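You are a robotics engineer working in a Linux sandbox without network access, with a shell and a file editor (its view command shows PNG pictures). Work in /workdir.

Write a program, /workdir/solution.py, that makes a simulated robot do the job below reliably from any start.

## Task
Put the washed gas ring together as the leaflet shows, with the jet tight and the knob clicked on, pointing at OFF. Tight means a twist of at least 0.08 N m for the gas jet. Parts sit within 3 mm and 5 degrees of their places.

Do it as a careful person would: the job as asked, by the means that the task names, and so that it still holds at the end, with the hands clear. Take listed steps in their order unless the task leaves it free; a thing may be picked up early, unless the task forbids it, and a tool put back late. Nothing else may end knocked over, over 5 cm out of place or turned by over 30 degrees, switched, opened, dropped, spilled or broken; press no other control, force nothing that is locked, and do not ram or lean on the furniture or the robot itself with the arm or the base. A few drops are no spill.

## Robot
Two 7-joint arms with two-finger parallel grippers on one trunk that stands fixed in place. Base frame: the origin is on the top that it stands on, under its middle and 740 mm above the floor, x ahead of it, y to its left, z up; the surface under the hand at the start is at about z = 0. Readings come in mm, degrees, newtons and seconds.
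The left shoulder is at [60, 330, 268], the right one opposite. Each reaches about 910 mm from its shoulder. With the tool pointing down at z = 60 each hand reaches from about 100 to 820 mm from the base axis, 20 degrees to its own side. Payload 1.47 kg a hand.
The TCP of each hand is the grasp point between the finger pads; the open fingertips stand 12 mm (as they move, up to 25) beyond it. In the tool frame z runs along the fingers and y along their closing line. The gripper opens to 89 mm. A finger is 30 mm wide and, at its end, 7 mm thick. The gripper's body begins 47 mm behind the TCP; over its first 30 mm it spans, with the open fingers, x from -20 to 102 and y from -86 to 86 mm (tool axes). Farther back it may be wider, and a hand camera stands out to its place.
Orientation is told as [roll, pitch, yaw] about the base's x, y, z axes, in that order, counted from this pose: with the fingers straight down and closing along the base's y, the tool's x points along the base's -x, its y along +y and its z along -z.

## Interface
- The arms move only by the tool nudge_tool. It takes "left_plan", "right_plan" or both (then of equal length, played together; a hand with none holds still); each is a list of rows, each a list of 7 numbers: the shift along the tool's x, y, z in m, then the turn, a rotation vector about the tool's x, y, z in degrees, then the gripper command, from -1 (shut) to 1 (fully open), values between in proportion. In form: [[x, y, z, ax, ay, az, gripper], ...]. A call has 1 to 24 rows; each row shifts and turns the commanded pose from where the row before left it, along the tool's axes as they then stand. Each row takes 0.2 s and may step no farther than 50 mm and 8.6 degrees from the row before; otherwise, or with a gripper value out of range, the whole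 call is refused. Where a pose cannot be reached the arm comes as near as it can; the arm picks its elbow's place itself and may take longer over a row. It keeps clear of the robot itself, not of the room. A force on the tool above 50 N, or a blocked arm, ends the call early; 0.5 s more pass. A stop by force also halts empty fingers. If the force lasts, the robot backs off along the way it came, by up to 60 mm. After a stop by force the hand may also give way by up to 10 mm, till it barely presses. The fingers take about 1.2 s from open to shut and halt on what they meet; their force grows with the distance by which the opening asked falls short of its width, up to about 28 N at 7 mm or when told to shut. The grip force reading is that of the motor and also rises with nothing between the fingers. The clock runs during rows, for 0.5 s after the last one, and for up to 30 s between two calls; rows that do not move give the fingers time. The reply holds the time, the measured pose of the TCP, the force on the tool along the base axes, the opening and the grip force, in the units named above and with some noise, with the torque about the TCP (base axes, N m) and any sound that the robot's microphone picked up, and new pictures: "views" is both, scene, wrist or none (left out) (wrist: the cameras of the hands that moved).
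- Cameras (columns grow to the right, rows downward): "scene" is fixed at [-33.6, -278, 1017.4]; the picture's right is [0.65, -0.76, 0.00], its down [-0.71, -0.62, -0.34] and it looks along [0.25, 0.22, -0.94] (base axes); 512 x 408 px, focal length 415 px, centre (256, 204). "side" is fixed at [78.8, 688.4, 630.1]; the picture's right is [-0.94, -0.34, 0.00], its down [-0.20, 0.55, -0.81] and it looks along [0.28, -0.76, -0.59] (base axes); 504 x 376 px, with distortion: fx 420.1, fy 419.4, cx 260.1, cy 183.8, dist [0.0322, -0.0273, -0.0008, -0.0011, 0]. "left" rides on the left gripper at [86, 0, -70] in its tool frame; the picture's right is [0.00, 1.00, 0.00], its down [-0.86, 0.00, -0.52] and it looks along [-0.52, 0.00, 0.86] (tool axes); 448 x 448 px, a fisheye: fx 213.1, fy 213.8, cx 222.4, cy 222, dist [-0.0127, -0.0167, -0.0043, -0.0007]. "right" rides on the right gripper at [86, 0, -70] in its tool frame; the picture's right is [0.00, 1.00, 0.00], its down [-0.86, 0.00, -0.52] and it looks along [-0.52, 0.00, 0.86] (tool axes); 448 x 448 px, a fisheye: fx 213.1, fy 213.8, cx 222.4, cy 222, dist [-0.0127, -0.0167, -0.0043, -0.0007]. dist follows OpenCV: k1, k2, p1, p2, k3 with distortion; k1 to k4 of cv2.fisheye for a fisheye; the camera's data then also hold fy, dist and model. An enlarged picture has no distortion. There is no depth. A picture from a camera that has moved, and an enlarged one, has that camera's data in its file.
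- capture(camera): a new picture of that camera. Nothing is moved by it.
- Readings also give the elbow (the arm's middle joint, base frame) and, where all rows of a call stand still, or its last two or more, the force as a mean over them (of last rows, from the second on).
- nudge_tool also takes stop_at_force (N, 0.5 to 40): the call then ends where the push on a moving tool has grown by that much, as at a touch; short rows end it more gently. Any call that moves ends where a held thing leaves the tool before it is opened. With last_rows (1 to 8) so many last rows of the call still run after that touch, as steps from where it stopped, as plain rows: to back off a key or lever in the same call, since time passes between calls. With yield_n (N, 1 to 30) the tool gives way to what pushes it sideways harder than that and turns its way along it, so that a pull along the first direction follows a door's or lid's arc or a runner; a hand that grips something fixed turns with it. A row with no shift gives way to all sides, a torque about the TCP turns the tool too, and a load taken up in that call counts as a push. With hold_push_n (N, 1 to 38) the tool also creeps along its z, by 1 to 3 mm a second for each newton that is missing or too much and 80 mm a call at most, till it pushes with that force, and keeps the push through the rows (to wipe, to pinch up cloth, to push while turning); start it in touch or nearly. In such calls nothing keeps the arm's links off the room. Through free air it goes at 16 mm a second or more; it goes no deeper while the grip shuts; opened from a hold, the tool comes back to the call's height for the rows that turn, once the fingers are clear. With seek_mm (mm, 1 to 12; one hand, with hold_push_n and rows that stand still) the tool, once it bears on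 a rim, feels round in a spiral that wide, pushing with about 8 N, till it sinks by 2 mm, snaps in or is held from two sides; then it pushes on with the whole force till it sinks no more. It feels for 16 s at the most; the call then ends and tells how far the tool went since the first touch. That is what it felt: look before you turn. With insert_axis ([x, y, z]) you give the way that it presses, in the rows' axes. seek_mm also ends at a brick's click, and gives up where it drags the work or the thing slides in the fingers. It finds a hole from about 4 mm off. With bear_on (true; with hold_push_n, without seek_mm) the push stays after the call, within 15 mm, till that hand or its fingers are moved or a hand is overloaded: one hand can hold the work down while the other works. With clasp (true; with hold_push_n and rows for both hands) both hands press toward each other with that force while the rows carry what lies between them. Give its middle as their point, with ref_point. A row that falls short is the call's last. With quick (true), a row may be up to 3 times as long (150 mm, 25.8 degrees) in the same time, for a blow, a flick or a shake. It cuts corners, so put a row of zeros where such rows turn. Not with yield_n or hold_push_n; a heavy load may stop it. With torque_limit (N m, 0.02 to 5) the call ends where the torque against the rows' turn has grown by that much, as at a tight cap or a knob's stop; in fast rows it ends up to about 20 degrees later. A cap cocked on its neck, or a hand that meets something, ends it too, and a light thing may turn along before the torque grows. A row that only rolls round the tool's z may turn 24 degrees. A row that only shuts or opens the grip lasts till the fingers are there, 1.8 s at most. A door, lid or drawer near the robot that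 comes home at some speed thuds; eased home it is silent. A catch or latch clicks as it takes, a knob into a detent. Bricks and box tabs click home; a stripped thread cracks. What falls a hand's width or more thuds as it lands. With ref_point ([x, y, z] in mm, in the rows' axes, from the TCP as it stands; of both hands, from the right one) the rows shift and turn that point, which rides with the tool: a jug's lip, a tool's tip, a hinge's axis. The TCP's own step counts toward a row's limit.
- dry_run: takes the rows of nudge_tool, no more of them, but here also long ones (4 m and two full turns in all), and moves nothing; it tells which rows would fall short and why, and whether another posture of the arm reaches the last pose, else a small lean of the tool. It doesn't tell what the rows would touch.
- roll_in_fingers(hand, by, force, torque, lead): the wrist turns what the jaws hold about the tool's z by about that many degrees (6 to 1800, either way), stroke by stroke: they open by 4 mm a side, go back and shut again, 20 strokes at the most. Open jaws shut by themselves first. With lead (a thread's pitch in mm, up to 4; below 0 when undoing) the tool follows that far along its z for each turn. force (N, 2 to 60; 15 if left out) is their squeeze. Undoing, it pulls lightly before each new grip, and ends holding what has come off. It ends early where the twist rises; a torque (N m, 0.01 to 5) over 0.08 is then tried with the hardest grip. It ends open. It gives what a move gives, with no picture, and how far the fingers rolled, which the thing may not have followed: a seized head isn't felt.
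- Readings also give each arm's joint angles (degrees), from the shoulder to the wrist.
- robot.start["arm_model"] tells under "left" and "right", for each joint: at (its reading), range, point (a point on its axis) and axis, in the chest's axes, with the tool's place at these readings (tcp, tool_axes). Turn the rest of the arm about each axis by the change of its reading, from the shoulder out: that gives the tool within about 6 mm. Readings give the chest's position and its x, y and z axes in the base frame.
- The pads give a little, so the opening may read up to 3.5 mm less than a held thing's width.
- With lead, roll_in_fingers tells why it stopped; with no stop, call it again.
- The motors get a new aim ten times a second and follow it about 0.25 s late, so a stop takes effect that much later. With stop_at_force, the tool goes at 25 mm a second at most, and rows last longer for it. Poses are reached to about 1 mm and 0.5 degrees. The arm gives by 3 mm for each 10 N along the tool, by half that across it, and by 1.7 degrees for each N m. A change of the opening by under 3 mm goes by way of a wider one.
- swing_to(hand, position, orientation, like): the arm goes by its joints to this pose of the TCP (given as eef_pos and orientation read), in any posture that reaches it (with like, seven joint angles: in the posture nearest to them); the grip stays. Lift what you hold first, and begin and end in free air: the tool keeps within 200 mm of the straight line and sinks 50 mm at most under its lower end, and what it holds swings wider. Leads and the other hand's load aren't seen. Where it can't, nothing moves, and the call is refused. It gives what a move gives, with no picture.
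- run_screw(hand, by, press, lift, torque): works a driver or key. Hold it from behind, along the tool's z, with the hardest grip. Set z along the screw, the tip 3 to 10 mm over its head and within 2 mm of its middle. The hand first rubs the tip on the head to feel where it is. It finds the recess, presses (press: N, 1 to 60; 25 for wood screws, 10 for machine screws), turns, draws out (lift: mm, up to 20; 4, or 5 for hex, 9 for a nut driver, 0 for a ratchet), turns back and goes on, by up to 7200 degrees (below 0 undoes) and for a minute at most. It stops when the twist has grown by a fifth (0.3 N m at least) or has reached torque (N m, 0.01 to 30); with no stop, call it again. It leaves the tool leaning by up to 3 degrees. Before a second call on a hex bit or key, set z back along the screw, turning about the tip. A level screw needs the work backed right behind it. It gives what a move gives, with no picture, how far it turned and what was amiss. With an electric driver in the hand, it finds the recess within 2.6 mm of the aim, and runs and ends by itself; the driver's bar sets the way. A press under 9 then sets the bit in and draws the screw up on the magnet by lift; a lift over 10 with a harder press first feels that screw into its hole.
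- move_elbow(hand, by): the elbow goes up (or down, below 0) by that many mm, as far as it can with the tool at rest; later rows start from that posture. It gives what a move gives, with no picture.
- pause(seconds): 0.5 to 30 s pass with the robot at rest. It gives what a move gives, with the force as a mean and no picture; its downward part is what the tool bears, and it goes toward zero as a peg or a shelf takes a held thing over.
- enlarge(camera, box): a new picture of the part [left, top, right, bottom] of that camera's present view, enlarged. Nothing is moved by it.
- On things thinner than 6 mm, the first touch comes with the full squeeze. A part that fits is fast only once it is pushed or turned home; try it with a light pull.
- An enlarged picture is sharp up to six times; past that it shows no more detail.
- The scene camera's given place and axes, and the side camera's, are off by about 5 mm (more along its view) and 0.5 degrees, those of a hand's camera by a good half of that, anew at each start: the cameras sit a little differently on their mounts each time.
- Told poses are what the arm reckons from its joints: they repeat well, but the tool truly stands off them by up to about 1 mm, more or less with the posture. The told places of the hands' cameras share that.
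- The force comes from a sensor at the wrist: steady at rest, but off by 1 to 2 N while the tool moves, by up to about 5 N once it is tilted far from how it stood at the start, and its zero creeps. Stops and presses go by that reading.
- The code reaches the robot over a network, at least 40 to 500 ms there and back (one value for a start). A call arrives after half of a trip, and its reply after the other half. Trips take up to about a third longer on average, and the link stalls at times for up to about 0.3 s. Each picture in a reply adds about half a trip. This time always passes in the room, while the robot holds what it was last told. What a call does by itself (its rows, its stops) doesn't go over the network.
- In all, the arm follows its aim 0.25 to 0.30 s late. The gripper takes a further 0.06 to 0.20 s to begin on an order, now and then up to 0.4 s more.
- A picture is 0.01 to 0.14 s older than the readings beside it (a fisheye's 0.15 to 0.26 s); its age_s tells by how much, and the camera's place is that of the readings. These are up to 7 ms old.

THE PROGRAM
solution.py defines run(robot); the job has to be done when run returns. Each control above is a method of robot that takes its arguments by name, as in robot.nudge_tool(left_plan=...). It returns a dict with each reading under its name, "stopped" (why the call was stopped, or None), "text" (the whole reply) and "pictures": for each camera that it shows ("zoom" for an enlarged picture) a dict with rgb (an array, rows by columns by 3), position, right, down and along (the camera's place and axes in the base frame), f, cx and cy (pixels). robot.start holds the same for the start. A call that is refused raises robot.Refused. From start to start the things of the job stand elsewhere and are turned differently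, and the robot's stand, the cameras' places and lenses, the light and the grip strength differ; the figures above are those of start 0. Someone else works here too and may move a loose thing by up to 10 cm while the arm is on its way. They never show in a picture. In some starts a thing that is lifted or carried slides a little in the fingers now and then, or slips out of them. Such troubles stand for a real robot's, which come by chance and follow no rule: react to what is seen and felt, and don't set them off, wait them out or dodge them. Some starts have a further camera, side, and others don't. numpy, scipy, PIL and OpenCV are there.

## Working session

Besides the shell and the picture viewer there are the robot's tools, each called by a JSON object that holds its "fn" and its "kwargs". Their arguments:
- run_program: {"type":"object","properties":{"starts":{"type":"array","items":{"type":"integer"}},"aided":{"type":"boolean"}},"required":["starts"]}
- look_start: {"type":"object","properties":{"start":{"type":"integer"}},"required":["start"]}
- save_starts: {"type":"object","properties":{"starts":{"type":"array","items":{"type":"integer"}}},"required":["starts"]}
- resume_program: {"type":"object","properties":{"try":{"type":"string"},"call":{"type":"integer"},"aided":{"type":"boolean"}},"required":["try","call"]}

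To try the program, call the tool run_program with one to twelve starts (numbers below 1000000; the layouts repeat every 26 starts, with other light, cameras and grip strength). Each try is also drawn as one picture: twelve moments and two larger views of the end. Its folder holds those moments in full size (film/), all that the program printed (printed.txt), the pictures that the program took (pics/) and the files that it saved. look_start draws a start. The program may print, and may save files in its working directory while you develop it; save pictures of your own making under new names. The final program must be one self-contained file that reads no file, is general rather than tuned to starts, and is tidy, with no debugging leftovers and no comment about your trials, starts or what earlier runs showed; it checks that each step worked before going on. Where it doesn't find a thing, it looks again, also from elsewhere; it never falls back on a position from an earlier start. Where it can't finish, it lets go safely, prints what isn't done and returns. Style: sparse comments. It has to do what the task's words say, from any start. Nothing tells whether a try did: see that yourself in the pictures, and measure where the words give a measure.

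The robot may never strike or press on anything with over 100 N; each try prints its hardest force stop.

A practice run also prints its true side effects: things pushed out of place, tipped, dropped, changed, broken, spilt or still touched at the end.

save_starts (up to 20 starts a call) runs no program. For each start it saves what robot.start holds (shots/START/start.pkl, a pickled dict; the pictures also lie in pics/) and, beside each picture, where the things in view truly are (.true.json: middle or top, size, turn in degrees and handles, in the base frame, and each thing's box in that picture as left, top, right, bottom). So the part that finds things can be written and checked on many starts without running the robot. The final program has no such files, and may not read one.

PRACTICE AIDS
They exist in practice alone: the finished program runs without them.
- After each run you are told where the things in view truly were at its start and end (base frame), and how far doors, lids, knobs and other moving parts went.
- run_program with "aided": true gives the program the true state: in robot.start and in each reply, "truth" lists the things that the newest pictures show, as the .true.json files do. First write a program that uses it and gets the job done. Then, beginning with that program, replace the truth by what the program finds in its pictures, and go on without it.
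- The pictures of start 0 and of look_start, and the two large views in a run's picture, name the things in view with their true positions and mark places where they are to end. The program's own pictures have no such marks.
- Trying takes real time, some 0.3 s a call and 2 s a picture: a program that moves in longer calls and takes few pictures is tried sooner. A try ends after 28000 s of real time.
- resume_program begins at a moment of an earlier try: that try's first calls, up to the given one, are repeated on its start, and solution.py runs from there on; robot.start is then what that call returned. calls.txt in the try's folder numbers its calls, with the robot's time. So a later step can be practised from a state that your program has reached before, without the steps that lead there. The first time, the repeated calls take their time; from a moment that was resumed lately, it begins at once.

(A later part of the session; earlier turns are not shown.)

View /workdir/runs/018_start42/film.png

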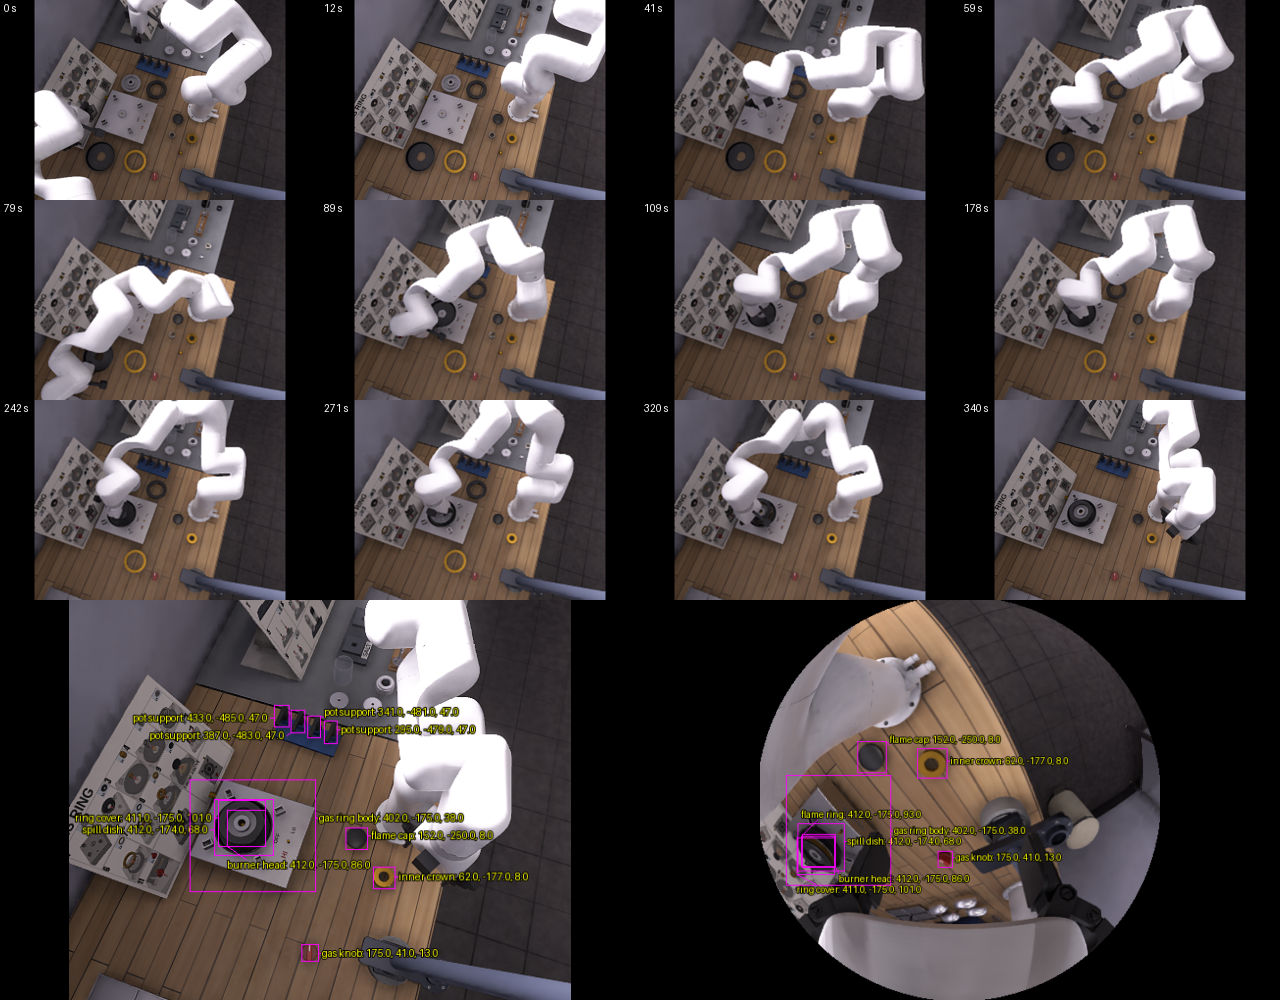

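```bash
cd /workdir; ls; wc -l src/*.py; cat build.sh
```

```text
__pycache__
base.py
build.sh
dev.py
layouts.py
lg.py
m.png
m0.png
m1.png
m2.png
m3.png
mont.py
mount0.pkl
pics
runs
shots
solution.py
src
start0
t1.py
t2.py
t3.py
t4.py
t5.py
t6.py
t_cal.py
t_det.py
t_hold.py
t_survey.py
x.py
z_debug.py
  132 src/a_geometry.py
  103 src/b_shapes.py
  218 src/c_vision.py
  204 src/d_arm.py
  379 src/e_job.py
 1036 total
#!/bin/bash
# build.sh [extra files]: debug build;  build.sh final: clean build
cd /workdir
if [ "$1" = final ]; then cat src/*.py > solution.py; else cat src/*.py "$@" z_debug.py > solution.py; fi
python3 -m py_compile solution.py && wc -l solution.py
```

```bash
cd /workdir; cat src/a_geometry.py src/b_shapes.py src/c_vision.py
```

```text
"""Puts the gas ring together. Lengths are in mm and angles in degrees; poses are 4 x 4 matrices."""
import re
from collections import namedtuple

import cv2
import numpy as np
from scipy.ndimage import gaussian_filter1d, map_coordinates
from scipy.optimize import least_squares
from scipy.spatial.transform import Rotation


class Trouble(Exception):
    """A step did not work and may be tried again."""


# ---------------------------------------------------------------- geometry

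DOWN = np.diag([-1.0, 1.0, -1.0, 1.0])


def shift(x=0.0, y=0.0, z=0.0):
    pose = np.eye(4)
    pose[:3, 3] = x, y, z
    return pose


def turn(x=0.0, y=0.0, z=0.0):
    pose = np.eye(4)
    pose[:3, :3] = Rotation.from_rotvec([x, y, z], degrees=True).as_matrix()
    return pose


def twist(six):
    return shift(*six[:3]) @ turn(*six[3:])


def untwist(pose):
    return np.r_[pose[:3, 3], Rotation.from_matrix(pose[:3, :3]).as_rotvec(degrees=True)]


def inverse(pose):
    return np.linalg.inv(pose)


def carry(pose, points):
    return np.asarray(points, float) @ pose[:3, :3].T + pose[:3, 3]


def bearing(vector):
    return np.degrees(np.arctan2(vector[1], vector[0]))


def wrap(angle):
    return (angle + 180) % 360 - 180


def tilt(pose):
    return np.degrees(np.arccos(np.clip(pose[2, 2], -1, 1)))


def apart(a, b):
    """Level distance between two poses."""
    return np.linalg.norm(a[:2, 3] - b[:2, 3])


def level(pose, z=None):
    return shift(*pose[:2, 3], pose[2, 3] if z is None else z) @ turn(z=bearing(pose[:2, 0]))


def grid(low, high, step):
    axes = [np.linspace(a, b, int(np.ceil((b - a) / step)) + 1) for a, b in zip(low, high)]
    return np.stack(np.meshgrid(*axes, indexing="ij"), -1).reshape(-1, len(axes))


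class Shape:
    """A rigid thing: the edges that a camera can see and the solids that it fills."""

    def __init__(self, name):
        self.name = name
        self.points = np.zeros((0, 3))
        self.tangents = np.zeros((0, 3))
        self.boxes = []
        self.lathes = []

    def add(self, points, tangents, at):
        self.points = np.r_[self.points, carry(at, points)]
        self.tangents = np.r_[self.tangents, tangents @ at[:3, :3].T]
        return self

    def line(self, corners, at=np.eye(4), step=2.0, closed=True):
        corners = np.array(corners, float)
        for a, b in zip(corners if closed else corners[:-1], np.roll(corners, -1, 0)):
            length = np.linalg.norm(b - a)
            n = max(1, int(length / step))
            self.add(a + np.outer((np.arange(n) + 1) / (n + 1), b - a), np.tile((b - a) / length, (n, 1)), at)
        return self

    def rectangle(self, x0, x1, y0, y1, z, **options):
        return self.line([(x0, y0, z), (x1, y0, z), (x1, y1, z), (x0, y1, z)], **options)

    def circle(self, r, z, at=np.eye(4)):
        a = np.linspace(0, 2 * np.pi, int(24 + 1.5 * r), endpoint=False)
        return self.add(np.c_[r * np.cos(a), r * np.sin(a), z + 0 * a], np.c_[-np.sin(a), np.cos(a), 0 * a], at)

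    def lathe(self, profile, at=np.eye(4), plain=()):
        """A solid of revolution; every corner of the (r, z) profile but the plain ones is an edge."""
        for i, (r, z) in enumerate(profile):
            if r > 0 and i not in plain:
                self.circle(r, z, at)
        corners = np.round(np.array(profile) * 10).astype(np.int32)
        mask = np.zeros(corners.max(0)[::-1] + 2, np.uint8)
        self.lathes.append((at[:3, 3], cv2.fillPoly(mask, [corners], 1) > 0))
        return self

    def box(self, low, high, at=np.eye(4)):
        self.boxes.append((inverse(at), np.array(low, float), np.array(high, float)))
        return self

    def join(self, other, at):
        self.boxes += [(into @ inverse(at), low, high) for into, low, high in other.boxes]
        return self.add(other.points, other.tangents, at)

    def solid(self, points):
        inside = np.zeros(points.shape[:-1], bool)
        for into, low, high in self.boxes:
            local = carry(into, points)
            inside |= np.all((local > low) & (local < high), -1)
        for origin, mask in self.lathes:
            local = (points - origin) * 10
            r, z = np.hypot(local[..., 0], local[..., 1]).round(), local[..., 2].round()
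            inside |= mask[np.clip(z, -1, len(mask) - 1).astype(int), np.minimum(r, mask.shape[1] - 1).astype(int)]
        return inside


# ---------------------------------------------------------------- the things

class Part(Shape):
    """A shape with what it takes to spot it: a colour, and a face at height `top` with an outline."""

    def __init__(self, name, colour, top, turns=(0,)):
        super().__init__(name)
        self.colour, self.top, self.turns = colour, top, turns
        self.outline = Shape(name)
        self.face = np.zeros((0, 3))

    def round_face(self, inner, outer, *rims):
        points = grid([-outer] * 2, [outer] * 2, outer / 14)
        r = np.linalg.norm(points, axis=1)
        points = points[(r >= inner) & (r <= outer)]
        self.face = np.c_[points, np.full(len(points), self.top)]
        for r in rims:
            self.outline.circle(r, self.top)
        return self

    def square_face(self, x0, x1, y0, y1):
        self.face = grid([x0 + 2, y0 + 2, self.top], [x1 - 2, y1 - 2, self.top], (y1 - y0) / 12 + 2)
        self.outline.rectangle(x0, x1, y0, y1, self.top)
        return self


SOCKETS = [turn(z=a) @ shift(92, 0, 58) @ turn(z=180) for a in (45, -45, 135, -135)]
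SPINDLE = shift(-112, 0, 58)
SLOTS = [shift(x, -20, 12) @ turn(z=90) for x in (-69, -23, 23, 69)]


def make_body():
    """Its origin lies on the table under the stud; x runs from the spindle to OFF."""
    body = Part("gas ring body", "steel", 58, range(-180, 180, 3)).square_face(-142, 98, -102, 102)
    body.rectangle(-142, 98, -102, 102, 57.7, step=8).box((-141, -101, 0), (97, 101, 57))
    for at in SOCKETS:
        body.rectangle(-12.5, 12.5, -9.5, 9.5, 18, at=at, step=3).rectangle(-9.5, 9.5, -6.5, 6.5, 18, at=at)
        body.outline.rectangle(-9.5, 9.5, -6.5, 6.5, 18, at=at, step=1)
        body.box((-12.5, -9.5, 0), (12.5, 9.5, 18), at)
        for x, y in grid([-12.5, -9.5], [12.5, 9.5], 30):
            body.line([(x, y, 0), (x, y, 18)], at, 3, closed=False)
    body.lathe([(0, 58), (20, 58), (20, 62.5), (18.5, 64), (3, 64), (3, 72.7), (2, 74), (0, 74)], plain=(1, 4))
    body.lathe([(0, 0), (3.5, 0), (3.5, 13), (2.5, 14), (0, 14)], SPINDLE, plain=(1,))
    body.outline.circle(19.5, 63).circle(3, 72, shift(-112))
    strokes = [(-118.6, -107.3, y) for y in (24.5, 26.8, 29.2, 31.5, 36.5, 38.85)]
    strokes += [(-86.3, -77.5, y) for y in (2.1, 0.35, -5.7, -7.5)] + [(-117.1, -109, y) for y in (-24.05, -25.75)]
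    for x0, x1, y in strokes:
        body.line([(x0, y, 58.2), (x1, y, 58.2)], closed=False)
    for x, y in ((-77.5, 2.1), (-77.5, -5.7), (-117.1, -24.05)):
        body.line([(x, y, 58.2), (x, y - 6.4, 58.2)], closed=False)
    return body


def make_holder(filled):
    holder = Part("draining holder", "blue", 12, range(-180, 180, 4)).square_face(-90, 90, -34, 34)
    holder.rectangle(-89.7, 89.7, -33.7, 33.7, 11.7, step=4).box((-89, -33, 0), (89, 33, 11.5))
    for at in SLOTS:
        holder.rectangle(-12.5, 12.5, -9.5, 9.5, 20, at=at).box((-12.5, -9.5, 0), (12.5, 9.5, 20), at)
    for at in filled:
        holder.join(SUPPORT, at)
    return holder


def make_support():
    """Its origin is the foot of its post; its arm points along x."""
    support = Part("pot support", "black", 70, range(-180, 180, 5)).square_face(-8, 54, -5, 5)
    side = [(-8, 0), (-8, 70), (54, 70), (54, 63), (8, 51), (8, 0)]
    for y in (-5, 5):
        support.line([(x, y, z) for x, z in side])
    for x, z in side[:4] + side[5:]:
        support.line([(x, -5, z), (x, 5, z)], step=0.8, closed=False)
    return support.box((-8, -5, 0), (8, 5, 70)).box((0, -5, 63), (54, 5, 70)).box((0, -5, 57), (30, 5, 70))


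def make_knob():
    """Its white mark points along x."""
    knob = Part("gas knob", "red", 12).round_face(0, 15, 18).lathe([(0, 0), (18, 0), (18, 10.5), (16.5, 12), (0, 12)])
    knob.rectangle(3, 15, -1.3, 1.3, 25.2, step=0.5).rectangle(-16.8, 16.8, -5.6, 5.6, 23.8)
    for y in (-5.8, 5.8):
        knob.line([(-15, y, 12), (15, y, 12)], closed=False)
    return knob.box((-16.8, -5.6, 10), (16.8, 5.6, 24))


BODY, SUPPORT, KNOB = make_body(), make_support(), make_knob()
DISH = Part("spill dish", "black", 19).round_face(30, 66, 69.4).lathe(
    [(20.5, 0), (64.5, 0), (69.4, 19), (65.8, 19), (61, 4), (20.5, 2.2)], plain=(0, 1))
JET = Part("gas jet", "brass", 15).round_face(0, 7, 8.7).lathe(
    [(0, 0), (8.8, 0), (8.6, 15), (4, 19), (0.9, 19), (0, 19)])
TUBE = Part("mixing tube", "steel", 30).round_face(10.8, 13.2, 14, 9.8).lathe(
    [(9.7, 0), (14, 0), (14, 29), (13, 30), (11, 30), (9.8, 28.8)], plain=(0,))
HEAD = Part("burner head", "steel", 13).round_face(24, 49, 51.8).lathe(
    [(9, 0), (20, 0), (20, 8), (51.8, 8), (51.8, 12.8), (38.5, 12.8), (38.5, 17.6), (37, 19), (35.3, 18.6),
     (35.1, 12.8), (20, 12.8), (20, 23), (19, 24), (9, 23.8)], plain=(0, 1, 2))
RING = Part("flame ring", "brass", 12).round_face(42, 50, 51.8, 39.5).lathe(
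    [(39.1, 0.8), (52, 0.2), (51.8, 12), (40, 12), (39.1, 11)])
COVER = Part("ring cover", "black", 12).round_face(38, 52, 54, 35.5).lathe(
    [(35, 0), (38.5, 0), (38.5, 5.3), (54.1, 5.3), (54.1, 10.5), (52.5, 12.3), (36.6, 13), (35.1, 11.4)], plain=(1, 2))
CROWN = Part("inner crown", "brass", 16).round_face(14.5, 23, 25, 12.5).lathe(
    [(12, 0), (25, 0.3), (25, 15.6), (24.5, 16), (13, 16), (12, 15)], plain=(0,))
CAP = Part("flame cap", "black", 13).round_face(0, 24, 26.8).lathe(
    [(0, 0), (11.5, 0), (11.5, 7.3), (26.9, 7.3), (26.6, 13.5), (0, 15)], plain=(1, 2))


# ---------------------------------------------------------------- vision

Match = namedtuple("Match", "view points normals targets weights")
Fit = namedtuple("Fit", "pose score count matches")
RAY = np.cumsum(np.minimum(0.7 * 1.25 ** np.arange(44), 4.0))


class View:
    """A picture with its camera. `hiding` lists (shape, pose) pairs that may cover things in it."""

    def __init__(self, picture, pose=None, hiding=()):
        told = np.column_stack([picture[k] for k in ("right", "down", "along", "position")])
        self.pose = np.r_[told, [[0, 0, 0, 1]]] if pose is None else pose
        self.focal = np.array([picture["f"], picture.get("fy", picture["f"])])
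        self.centre = np.array([picture["cx"], picture["cy"]])
        self.model, self.dist = picture.get("model"), picture.get("dist")
        self.rgb = cv2.GaussianBlur(picture["rgb"].astype(np.float32), (0, 0), 0.7)
        self.size = np.array(self.rgb.shape[1::-1])
        self.hiding = list(hiding)

    def project(self, points, camera=None):
        local = carry(inverse(self.pose if camera is None else camera), points)
        r = np.maximum(np.hypot(local[..., 0], local[..., 1]), 1e-9)
        angle = np.minimum(np.arctan2(r, local[..., 2]), 1.45)
        if self.model == "fisheye":
            spread = angle * (1 + sum(k * angle ** (2 * i + 2) for i, k in enumerate(self.dist)))
        else:
            spread = np.tan(angle)
        return self.centre + self.focal * local[..., :2] * (spread / r)[..., None] - 0.5

    def framed(self, pixels, border=3):
        inside = np.all((pixels > border) & (pixels < self.size - border), -1)
        if self.model == "fisheye":
            inside &= np.linalg.norm(pixels - self.centre, axis=-1) < self.focal[0]
        return inside

    def sees(self, points, hiding=()):
        seen = self.framed(self.project(points))
        way = self.pose[:3, 3] - points[seen]
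        distance = np.linalg.norm(way, axis=1, keepdims=True)
        rays = points[seen, None] + (way / distance)[:, None] * RAY[:, None]
        hidden = np.zeros(rays.shape[:2], bool)
        for shape, pose in [*self.hiding, *hiding]:
            hidden |= shape.solid(carry(inverse(pose), rays))
        seen[seen] = ~(hidden & (RAY < distance - 25)).any(1)
        return seen

    def colours(self, pixels):
        at = [pixels[..., 1], pixels[..., 0]]
        return np.stack([map_coordinates(self.rgb[..., c], at, order=1, mode="nearest") for c in range(3)], -1)

    def scale(self, point):
        """Pixels to a mm at this point."""
        pixels = self.project(point + np.array([[0, 0, 0], [1, 0, 0], [0, 1, 0.0]]))
        return np.linalg.norm(pixels[1:] - pixels[0], axis=1).max()


def edge_peaks(view, pixels, normals, reach):
    """Places and strengths of the picture's edges along each normal."""
    offsets = np.arange(-reach - 2, reach + 3.0)
    along = normals[:, None, ::-1] * [1, -1]
    lines = pixels[:, None] + offsets[:, None] * normals[:, None]
    profile = sum(view.colours(lines + k * along) for k in (-1.2, 0, 1.2)) / 3
    slope = np.linalg.norm(profile[:, 2:] - profile[:, :-2], axis=-1)
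    before, here, after = slope[:, :-2], slope[:, 1:-1], slope[:, 2:]
    peak = (here > before) & (here >= after)
    places = offsets[2:-2] + peak * 0.5 * (before - after) / np.minimum(before - 2 * here + after, -1e-6)
    contrast = here / (gaussian_filter1d(profile.sum(-1), 3, axis=1)[:, 2:-2] + 60)
    return places, peak * contrast ** 2 / (contrast ** 2 + 0.025 ** 2)


def best_slide(normals, strengths, reach):
    """The shift in the picture that lays most model edges on picture edges."""
    energy = gaussian_filter1d(strengths, 1.0, axis=1)
    slides = grid([-reach] * 2, [reach] * 2, max(1.0, reach / 20))
    slides = slides[np.linalg.norm(slides, axis=1) <= reach]
    columns = np.round(slides @ normals.T).astype(int) + reach
    return slides[energy[np.arange(len(normals)), columns].sum(1).argmax()]


def fit(views, shape, pose, freedom, reach=3.0):
    """Lays the shape's edges on the pictures. `freedom` is how far the pose may be off, axis by axis."""
    start, freedom, change = pose, np.array(freedom, float), np.zeros(6)
    for stage, span in enumerate((reach, 1.2, 0.7)):
        found = []
        for view in views:
            seen = view.sees(carry(pose, shape.points), [(shape, pose)])
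            if seen.sum() < 12:
                continue
            points = shape.points[seen]
            pixels = view.project(carry(pose, points))
            along = view.project(carry(pose, points + 0.1 * shape.tangents[seen])) - pixels
            normals = along[:, ::-1] * [1, -1] / np.linalg.norm(along, axis=1, keepdims=True)
            moved = [view.project(carry(start @ twist(change + 0.01 * e), points)) for e in np.eye(6)]
            slopes = np.einsum("kni,ni->nk", np.array(moved) - pixels, normals) / 0.01
            width = int(np.clip(span * view.scale(carry(pose, points.mean(0))), 3, 70))
            places, strengths = edge_peaks(view, pixels, normals, width)
            first = normals @ best_slide(normals, strengths, width) if stage == 0 else np.zeros(len(points))
            found.append([view, points, pixels, normals, slopes, places, strengths, first, width])
        if not found:
            return Fit(pose, 0.0, 0, [])
        for part in (0.25, 0.2, 0.16, 0.12, 0.1, 0.08, 0.06, 0.0):
            matrix, vector, matches = np.diag(freedom ** -2), -change * freedom ** -2, []
            for view, points, pixels, normals, slopes, places, strengths, guess, width in found:
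                pull = strengths * np.exp(-0.5 * ((places - guess[:, None]) / max(part * width, 0.8)) ** 2)
                target = (pull * places).sum(1) / (pull.sum(1) + 1e-9)
                weight = np.minimum(pull.sum(1), 1)
                matrix += slopes.T @ (slopes * weight[:, None]) / 4
                vector += slopes.T @ (weight * target) / 4
                matches.append(Match(view, points, normals, (normals * pixels).sum(1) + target, weight))
            step = np.linalg.solve(matrix, vector)
            for item in found:
                item[7] = item[4] @ step
        change += step
        pose = start @ twist(change)
    weights = np.concatenate([m.weights for m in matches])
    return Fit(pose, weights.mean(), len(weights), matches)


def likeness(rgb, colour):
    """How well pixels go with a colour's name, from 0 to 1."""
    def over(value, limit, softness):
        return 0.5 + 0.5 * np.tanh((value - limit) / softness)

    r, g, b = np.moveaxis(np.log(rgb + 4), -1, 0)
    red, blue = r - g, b - g
    if colour == "brass":
        return over(-blue, 0.48, 0.1) * over(-red, -0.6, 0.1)
    if colour == "red":
        return over(red + blue, 0.3, 0.1) * over(red, 0.35, 0.1)
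    if colour == "blue":
        return over(blue - red, 0.3, 0.1)
    if colour == "wood":
        return over(red - blue, 0.2, 0.05) * over(blue, -0.58, 0.05) * over(-red - blue, -0.25, 0.05)
    grey = over(blue - red, -0.28, 0.08) * over(red - blue, -0.25, 0.08)
    if colour == "black":
        return grey * over(-g, -np.log(105), 0.25)
    return grey * over(g, np.log(58), 0.2)


def find(view, part, centre, radius, z=0.0, turns=None, most=3):
    """Likely poses of an upright part that stands at height z near the centre, best first, with their scores."""
    size = np.abs(part.outline.points[:, :2]).max() * 1.45
    cell = max(size / 70, 0.7 / view.scale(np.r_[centre[:2], z]), radius / 350, 0.4)
    half, inner = int((radius + size) / cell), int(size / cell) + 1
    steps = np.arange(-half, half + 1) * cell
    x, y = np.meshgrid(centre[0] + steps, centre[1] + steps)
    pixels = view.project(np.dstack([x, y, np.full_like(x, z + part.top)])).astype(np.float32)
    blur = 0.4 * cell * view.scale(np.r_[centre[:2], z])
    source = cv2.GaussianBlur(view.rgb, (0, 0), blur) if blur > 0.5 else view.rgb
    flat = cv2.remap(source, pixels, None, cv2.INTER_LINEAR, borderMode=cv2.BORDER_REPLICATE)
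    framed = view.framed(pixels).astype(np.float32)
    logs = np.log(flat + 20)
    gx, gy = cv2.Sobel(logs, -1, 1, 0) / 8, cv2.Sobel(logs, -1, 0, 1) / 8
    power = (gx ** 2 + gy ** 2).sum(-1) + 0.04 ** 2
    fields = [(gx ** 2 - gy ** 2).sum(-1) / power, 2 * (gx * gy).sum(-1) / power, likeness(flat, part.colour)]
    fields = [field.astype(np.float32) * framed for field in fields]

    def sweep(field, points, weights):
        kernel = np.zeros((2 * inner + 1,) * 2, np.float32)
        at = np.round(points[:, :2] / cell).astype(int) + inner
        np.add.at(kernel, (at[:, 1], at[:, 0]), weights / len(points))
        return cv2.filter2D(field, -1, kernel, borderType=cv2.BORDER_CONSTANT)

    near = np.hypot(x - centre[0], y - centre[1]) <= radius
    found = []
    for yaw in part.turns if turns is None else turns:
        rim, tangents = carry(turn(z=yaw), part.outline.points), carry(turn(z=yaw), part.outline.tangents)
        twice = 2 * np.arctan2(tangents[:, 1], tangents[:, 0])
        edges = sweep(fields[0], rim, -np.cos(twice)) + sweep(fields[1], rim, -np.sin(twice))
        score = np.maximum(edges, 0) * sweep(fields[2], carry(turn(z=yaw), part.face), 1.0) * near
        for _ in range(most):
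            row, column = np.unravel_index(score.argmax(), score.shape)
            found.append((score[row, column], shift(x[row, column], y[row, column], z) @ turn(z=yaw)))
            cv2.circle(score, (int(column), int(row)), inner // 3 + 2, 0, -1)
    best = []
    for score, pose in sorted(found, key=lambda item: -item[0]):
        if score > 0.08 and all(apart(pose, other) > size / 4 or pose[:2, 0] @ other[:2, 0] < 0 for _, other in best):
            best.append((score, pose))
    return best[:most]


def turned_to_mark(view, pose):
    """The knob's pose with x along its white mark."""
    poses = [pose @ turn(z=yaw) for yaw in range(0, 360, 3)]
    lines = np.array([carry(each, grid([5, 0, 25], [14, 0, 25], 1)) for each in poses])
    whiteness = np.percentile(view.colours(view.project(lines)).min(-1), 25, axis=1)
    return poses[gaussian_filter1d(whiteness, 1.5, mode="wrap").argmax()]


def spot(view, part, centre, radius, z=0.0):
    """The fits of an upright part near the centre, each scored by outline, colour and edges."""
    fits = []
    for score, pose in find(view, part, centre, radius, z):
        if part is KNOB:
            pose = turned_to_mark(view, pose)
        found = fit([view], part, pose, (3, 3, 0.1, 0.1, 0.1, 3), 3)
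        fits.append(found._replace(score=found.score * score ** 0.3))
    return fits


def calibrate(fits, body):
    """What to add to the hand camera's place, and the body's pose, from views all round the body."""
    matches = [match for found in fits for match in found.matches]
    leeway = np.r_[[4, 4, 6, 0.4, 0.4, 0.4], [50, 50, 0.3, 0.1, 0.1, 10], ([0.2] * 3 + [0.03] * 3) * len(matches)]

    def misses(x):
        pose, out = body @ twist(x[6:12]), [x / leeway]
        for m, own in zip(matches, x[12:].reshape(-1, 6)):
            pixels = m.view.project(carry(pose, m.points), m.view.pose @ twist(x[:6] + own))
            miss = ((pixels * m.normals).sum(1) - m.targets) * np.sqrt(m.weights)
            out.append(miss / (1 + miss ** 2) ** 0.25)
        return np.concatenate(out)

    x = least_squares(misses, np.zeros(len(leeway)), method="lm").x
    return twist(x[:6]), level(body @ twist(x[6:12]), 0)
```

```bash
cd /workdir; cat src/d_arm.py; cat src/z_debug.py
```

```text
# ---------------------------------------------------------------- the arms

FULL_OPENING = 89.0


def tip_depth(opening):
    """How far the fingertips stand beyond the TCP."""
    return np.sqrt(55 ** 2 - ((opening - 18) / 2) ** 2) - 30


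def hand_shape(opening, with_camera=False):
    hand, half, tip = Shape("hand"), opening / 2, tip_depth(opening)
    for side in (np.eye(4), turn(z=180)):
        hand.box((-15.5, half, tip - 40), (15.5, half + 6.5, tip), side)
        hand.box((-9, half, tip - 40), (9, half + 13, tip - 8), side)
        hand.box((-15, half, -50), (15, half + 22, tip - 38), side)
        hand.box((-14, half, -80), (14, 54 + 0.38 * opening, tip - 52), side)
    hand.box((-28, -52, -85), (28, 52, -47)).box((-38, -52, -260), (38, 52, -85))
    if with_camera:
        hand.box((-57, -18, -260), (0, 18, -84)).box((0, -20, -260), (112, 20, -66))
    return hand


def clearance(hand, tool, points):
    """The least distance between the hand and the points; below 0 inside it."""
    local = carry(inverse(tool), points)
    local = local[np.all(np.abs(local[:, :2]) < 160, 1)]
    least = 50.0
    for into, low, high in hand.boxes:
        beyond = np.abs(carry(into, local) - (low + high) / 2) - (high - low) / 2
        distance = np.linalg.norm(np.maximum(beyond, 0), axis=1) + np.minimum(beyond.max(1), 0)
        least = distance.min(initial=least)
    return least


def lowest(hand, tool):
    return min(carry(tool @ inverse(into), grid(low, high, 1e3))[:, 2].min() for into, low, high in hand.boxes)


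def enlarged(robot, camera, whole, points):
    """The enlarged picture of a camera that takes in the points; `whole` is that camera's full view."""
    pixels = whole.project(points)
    low, high = pixels.min(0), pixels.max(0)
    if whole.model == "fisheye":
        low, high = np.clip(low, 65, 380), np.clip(high, 65, 380)
    half = np.maximum((high - low) / 2, whole.size / 12)
    middle = np.clip((low + high) / 2, half, whole.size - half)
    box = np.r_[np.maximum(middle - half, 0), np.minimum(middle + half, whole.size)]
    return robot.enlarge(camera=camera, box=[int(v) for v in box])["pictures"]["zoom"]


class Arm:
    def __init__(self, robot, side, readings):
        self.robot, self.side, self.readings = robot, side, readings
        model = robot.start["arm_model"][side]
        chest = np.array(robot.start["chest axes"]).T
        self.shoulder = np.array(robot.start["chest position"]) + chest @ model["point"][0]
        self.wrist_sense = np.sign(np.dot(model["axis"][6], model["tool_axes"][2]))
        self.camera = View(robot.start["pictures"][side])
        self.lens = inverse(self.pose) @ self.camera.pose
        self.calibrated = self.parked = False
        self.asked = FULL_OPENING
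        self.aim, self.doubt = self.pose, np.eye(6) * 0.01

    def read(self, name):
        return np.array(self.readings[f"{self.side}_{name}"], float)

    @property
    def pose(self):
        pose = shift(*self.read("eef_pos"))
        pose[:3, :3] = Rotation.from_euler("xyz", self.read("orientation"), degrees=True).as_matrix()
        return pose @ DOWN

    @property
    def width(self):
        return float(self.read("grip_width"))

    @property
    def wound(self):
        """How far the wrist is turned; it can't pass through 0 or 360."""
        return 180 - self.wrist_sense * self.read("joint angles")[6]

    def polar(self, pose):
        """Radius, heading and height about the arm's base, then wrist turn (0 to 360), pitch and roll."""
        out = pose[:3, 3] - self.shoulder
        roll, pitch, yaw = Rotation.from_matrix((pose @ DOWN)[:3, :3]).as_euler("xyz", degrees=True)
        return np.array([np.hypot(*out[:2]), bearing(out), pose[2, 3], (yaw - bearing(out)) % 360, pitch, roll])

    def unpolar(self, values):
        radius, heading, z, wrist, pitch, roll = values
        place = shift(*self.shoulder[:2], z) @ turn(z=heading) @ shift(radius)
        return place @ turn(z=wrist) @ turn(y=pitch) @ turn(x=roll) @ DOWN

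    def strain(self, pose):
        """A rough cost of holding this pose; infinite where the arm surely can't."""
        span = np.linalg.norm(carry(pose, [0, 0, -247]) - self.shoulder)
        wound = abs(self.polar(pose)[3] - 180)
        if not 185 < span < 715 or wound > 172:
            return np.inf
        return max(0, 250 - span) / 20 + max(0, span - 640) / 20 + max(0, wound - 140) / 10

    def route(self, goal, height):
        """Poses that lead up, round the arm's base with the wrist within its range, and down to the goal."""
        here, there = self.polar(self.aim), self.polar(goal)
        here[3] = self.wound + wrap(here[3] - self.wound)
        if np.all(np.abs(there - here)[[0, 1, 3]] < (25, 4, 12)):
            return [goal]
        ends = [np.r_[end[:2], max(end[2], height), end[3:]] for end in (here, there)]
        lifts = [np.r_[end[:2], min(end[2] + 50, top[2]), end[3:]] for end, top in zip((here, there), ends)]
        for end in ends:
            end[0] = max(end[0], 200)
        n = int(np.ceil(np.max(np.abs(ends[1] - ends[0])[[1, 3]] / (25, 60)) + 1e-6))
        way = [lifts[0], *(ends[0] + (ends[1] - ends[0]) * k / n for k in range(n + 1)), lifts[1]]
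        return [*map(self.unpolar, way), goal]

    def rows(self, poses, step=45.0, angle=8.0):
        rows, here = [], self.aim
        command = float(np.clip(2 * self.asked / FULL_OPENING - 1, -1, 1))
        for goal in poses:
            change = untwist(inverse(here) @ goal)
            n = int(np.ceil(max(np.linalg.norm(change[:3]) / step, np.linalg.norm(change[3:]) / angle, 1e-6)))
            for k in range(n):
                along = carry(turn(*-change[3:] * k / n), change[:3] / n)
                rows.append([*map(float, along / 1000), *map(float, change[3:] / n), command])
            here = goal
        return rows

    def can_follow(self, poses):
        reply = self.robot.dry_run(**{f"{self.side}_plan": self.rows(poses, 1e4, 1e4)[:24]})
        return "short" not in reply["text"]

    def note(self, reply, slack=None):
        """Takes in a reply. Rows go on from the commanded pose, which is not told, so a Kalman filter follows it."""
        self.readings.update(reply)
        miss = np.r_[self.pose[:3, 3] - self.aim[:3, 3], untwist(self.pose @ inverse(self.aim))[3:]]
        lever = np.eye(6)
        lever[:3, 3:] = np.radians(np.cross(self.pose[:3, 3], np.eye(3)))
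        doubt = lever @ self.doubt @ lever.T + np.diag([0.08] * 3 + [0.01] * 3) ** 2
        if slack is not None:
            doubt[:3, :3] += slack
        noise = np.diag([0.35] * 3 + [0.25] * 3) ** 2
        if miss @ np.linalg.solve(doubt + noise, miss) > 40:
            doubt += np.eye(6) * 1e4
        gain = doubt @ inverse(doubt + noise)
        step = gain @ miss
        self.aim = shift(*self.aim[:3, 3] + step[:3]) @ turn(*step[3:]) @ shift(*-self.aim[:3, 3]) @ self.aim
        self.doubt = inverse(lever) @ (doubt - gain @ doubt) @ inverse(lever).T
        return reply["stopped"]

    def play(self, rows, **options):
        """Runs the rows and tells why they were stopped, if they were."""
        for first in range(0, len(rows), 24):
            reply = self.robot.nudge_tool(**{f"{self.side}_plan": rows[first:first + 24]}, **options)
            way = -self.aim[:3, 3]
            for row in rows[first:first + 24]:
                self.aim = self.aim @ twist(np.multiply(row[:6], [1000] * 3 + [1] * 3))
            way += self.aim[:3, 3]
            slack = np.eye(3) * 100 if "hold_push_n" in options else np.outer(way, way) * bool(reply["stopped"])
            if self.note(reply, slack):
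                return reply["stopped"]
        return None

    def still(self, count=1):
        return self.rows([self.aim]) * count

    def follow(self, poses, step=45.0):
        stopped = self.play(self.rows(poses, step) + self.still())
        miss = untwist(inverse(self.pose) @ poses[-1])
        if stopped or np.linalg.norm(miss[:3]) > 6 or np.linalg.norm(miss[3:]) > 4:
            raise Trouble(f"the {self.side} arm did not arrive ({stopped or 'out of reach'})")

    def travel(self, goal, height):
        self.parked = False
        self.follow(self.route(goal, height))

    def feel(self, goal, force, step=4.0):
        """Goes to the goal slowly and tells whether it touched something on the way."""
        return self.play(self.rows([goal], step), stop_at_force=force)

    def push(self, force, **options):
        """Bears straight down with this force."""
        axis = [float(v) for v in -self.aim[2, :3]]
        return self.play(self.still(8), hold_push_n=force, insert_axis=axis, **options)

    def rise(self, by, step=45.0):
        return self.play(self.rows([shift(z=by) @ self.aim], step))

    def grip(self, opening):
        self.asked = float(np.clip(opening, 0, FULL_OPENING))
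        self.play(self.still())

    def look(self, points):
        """An enlarged view of the points from the hand's camera."""
        self.camera.pose = self.pose @ self.lens
        picture = enlarged(self.robot, self.side, self.camera, points)
        return View(picture, self.camera.pose, [(hand_shape(self.width), self.pose)])

    def park(self):
        if not self.parked:
            heading = 95 * np.sign(self.shoulder[1])
            self.travel(self.unpolar([390, heading, 340, np.clip(self.wound, 40, 320), 0, 0]), 320)
            self.parked = Truecat: src/z_debug.py: No such file or directory
```

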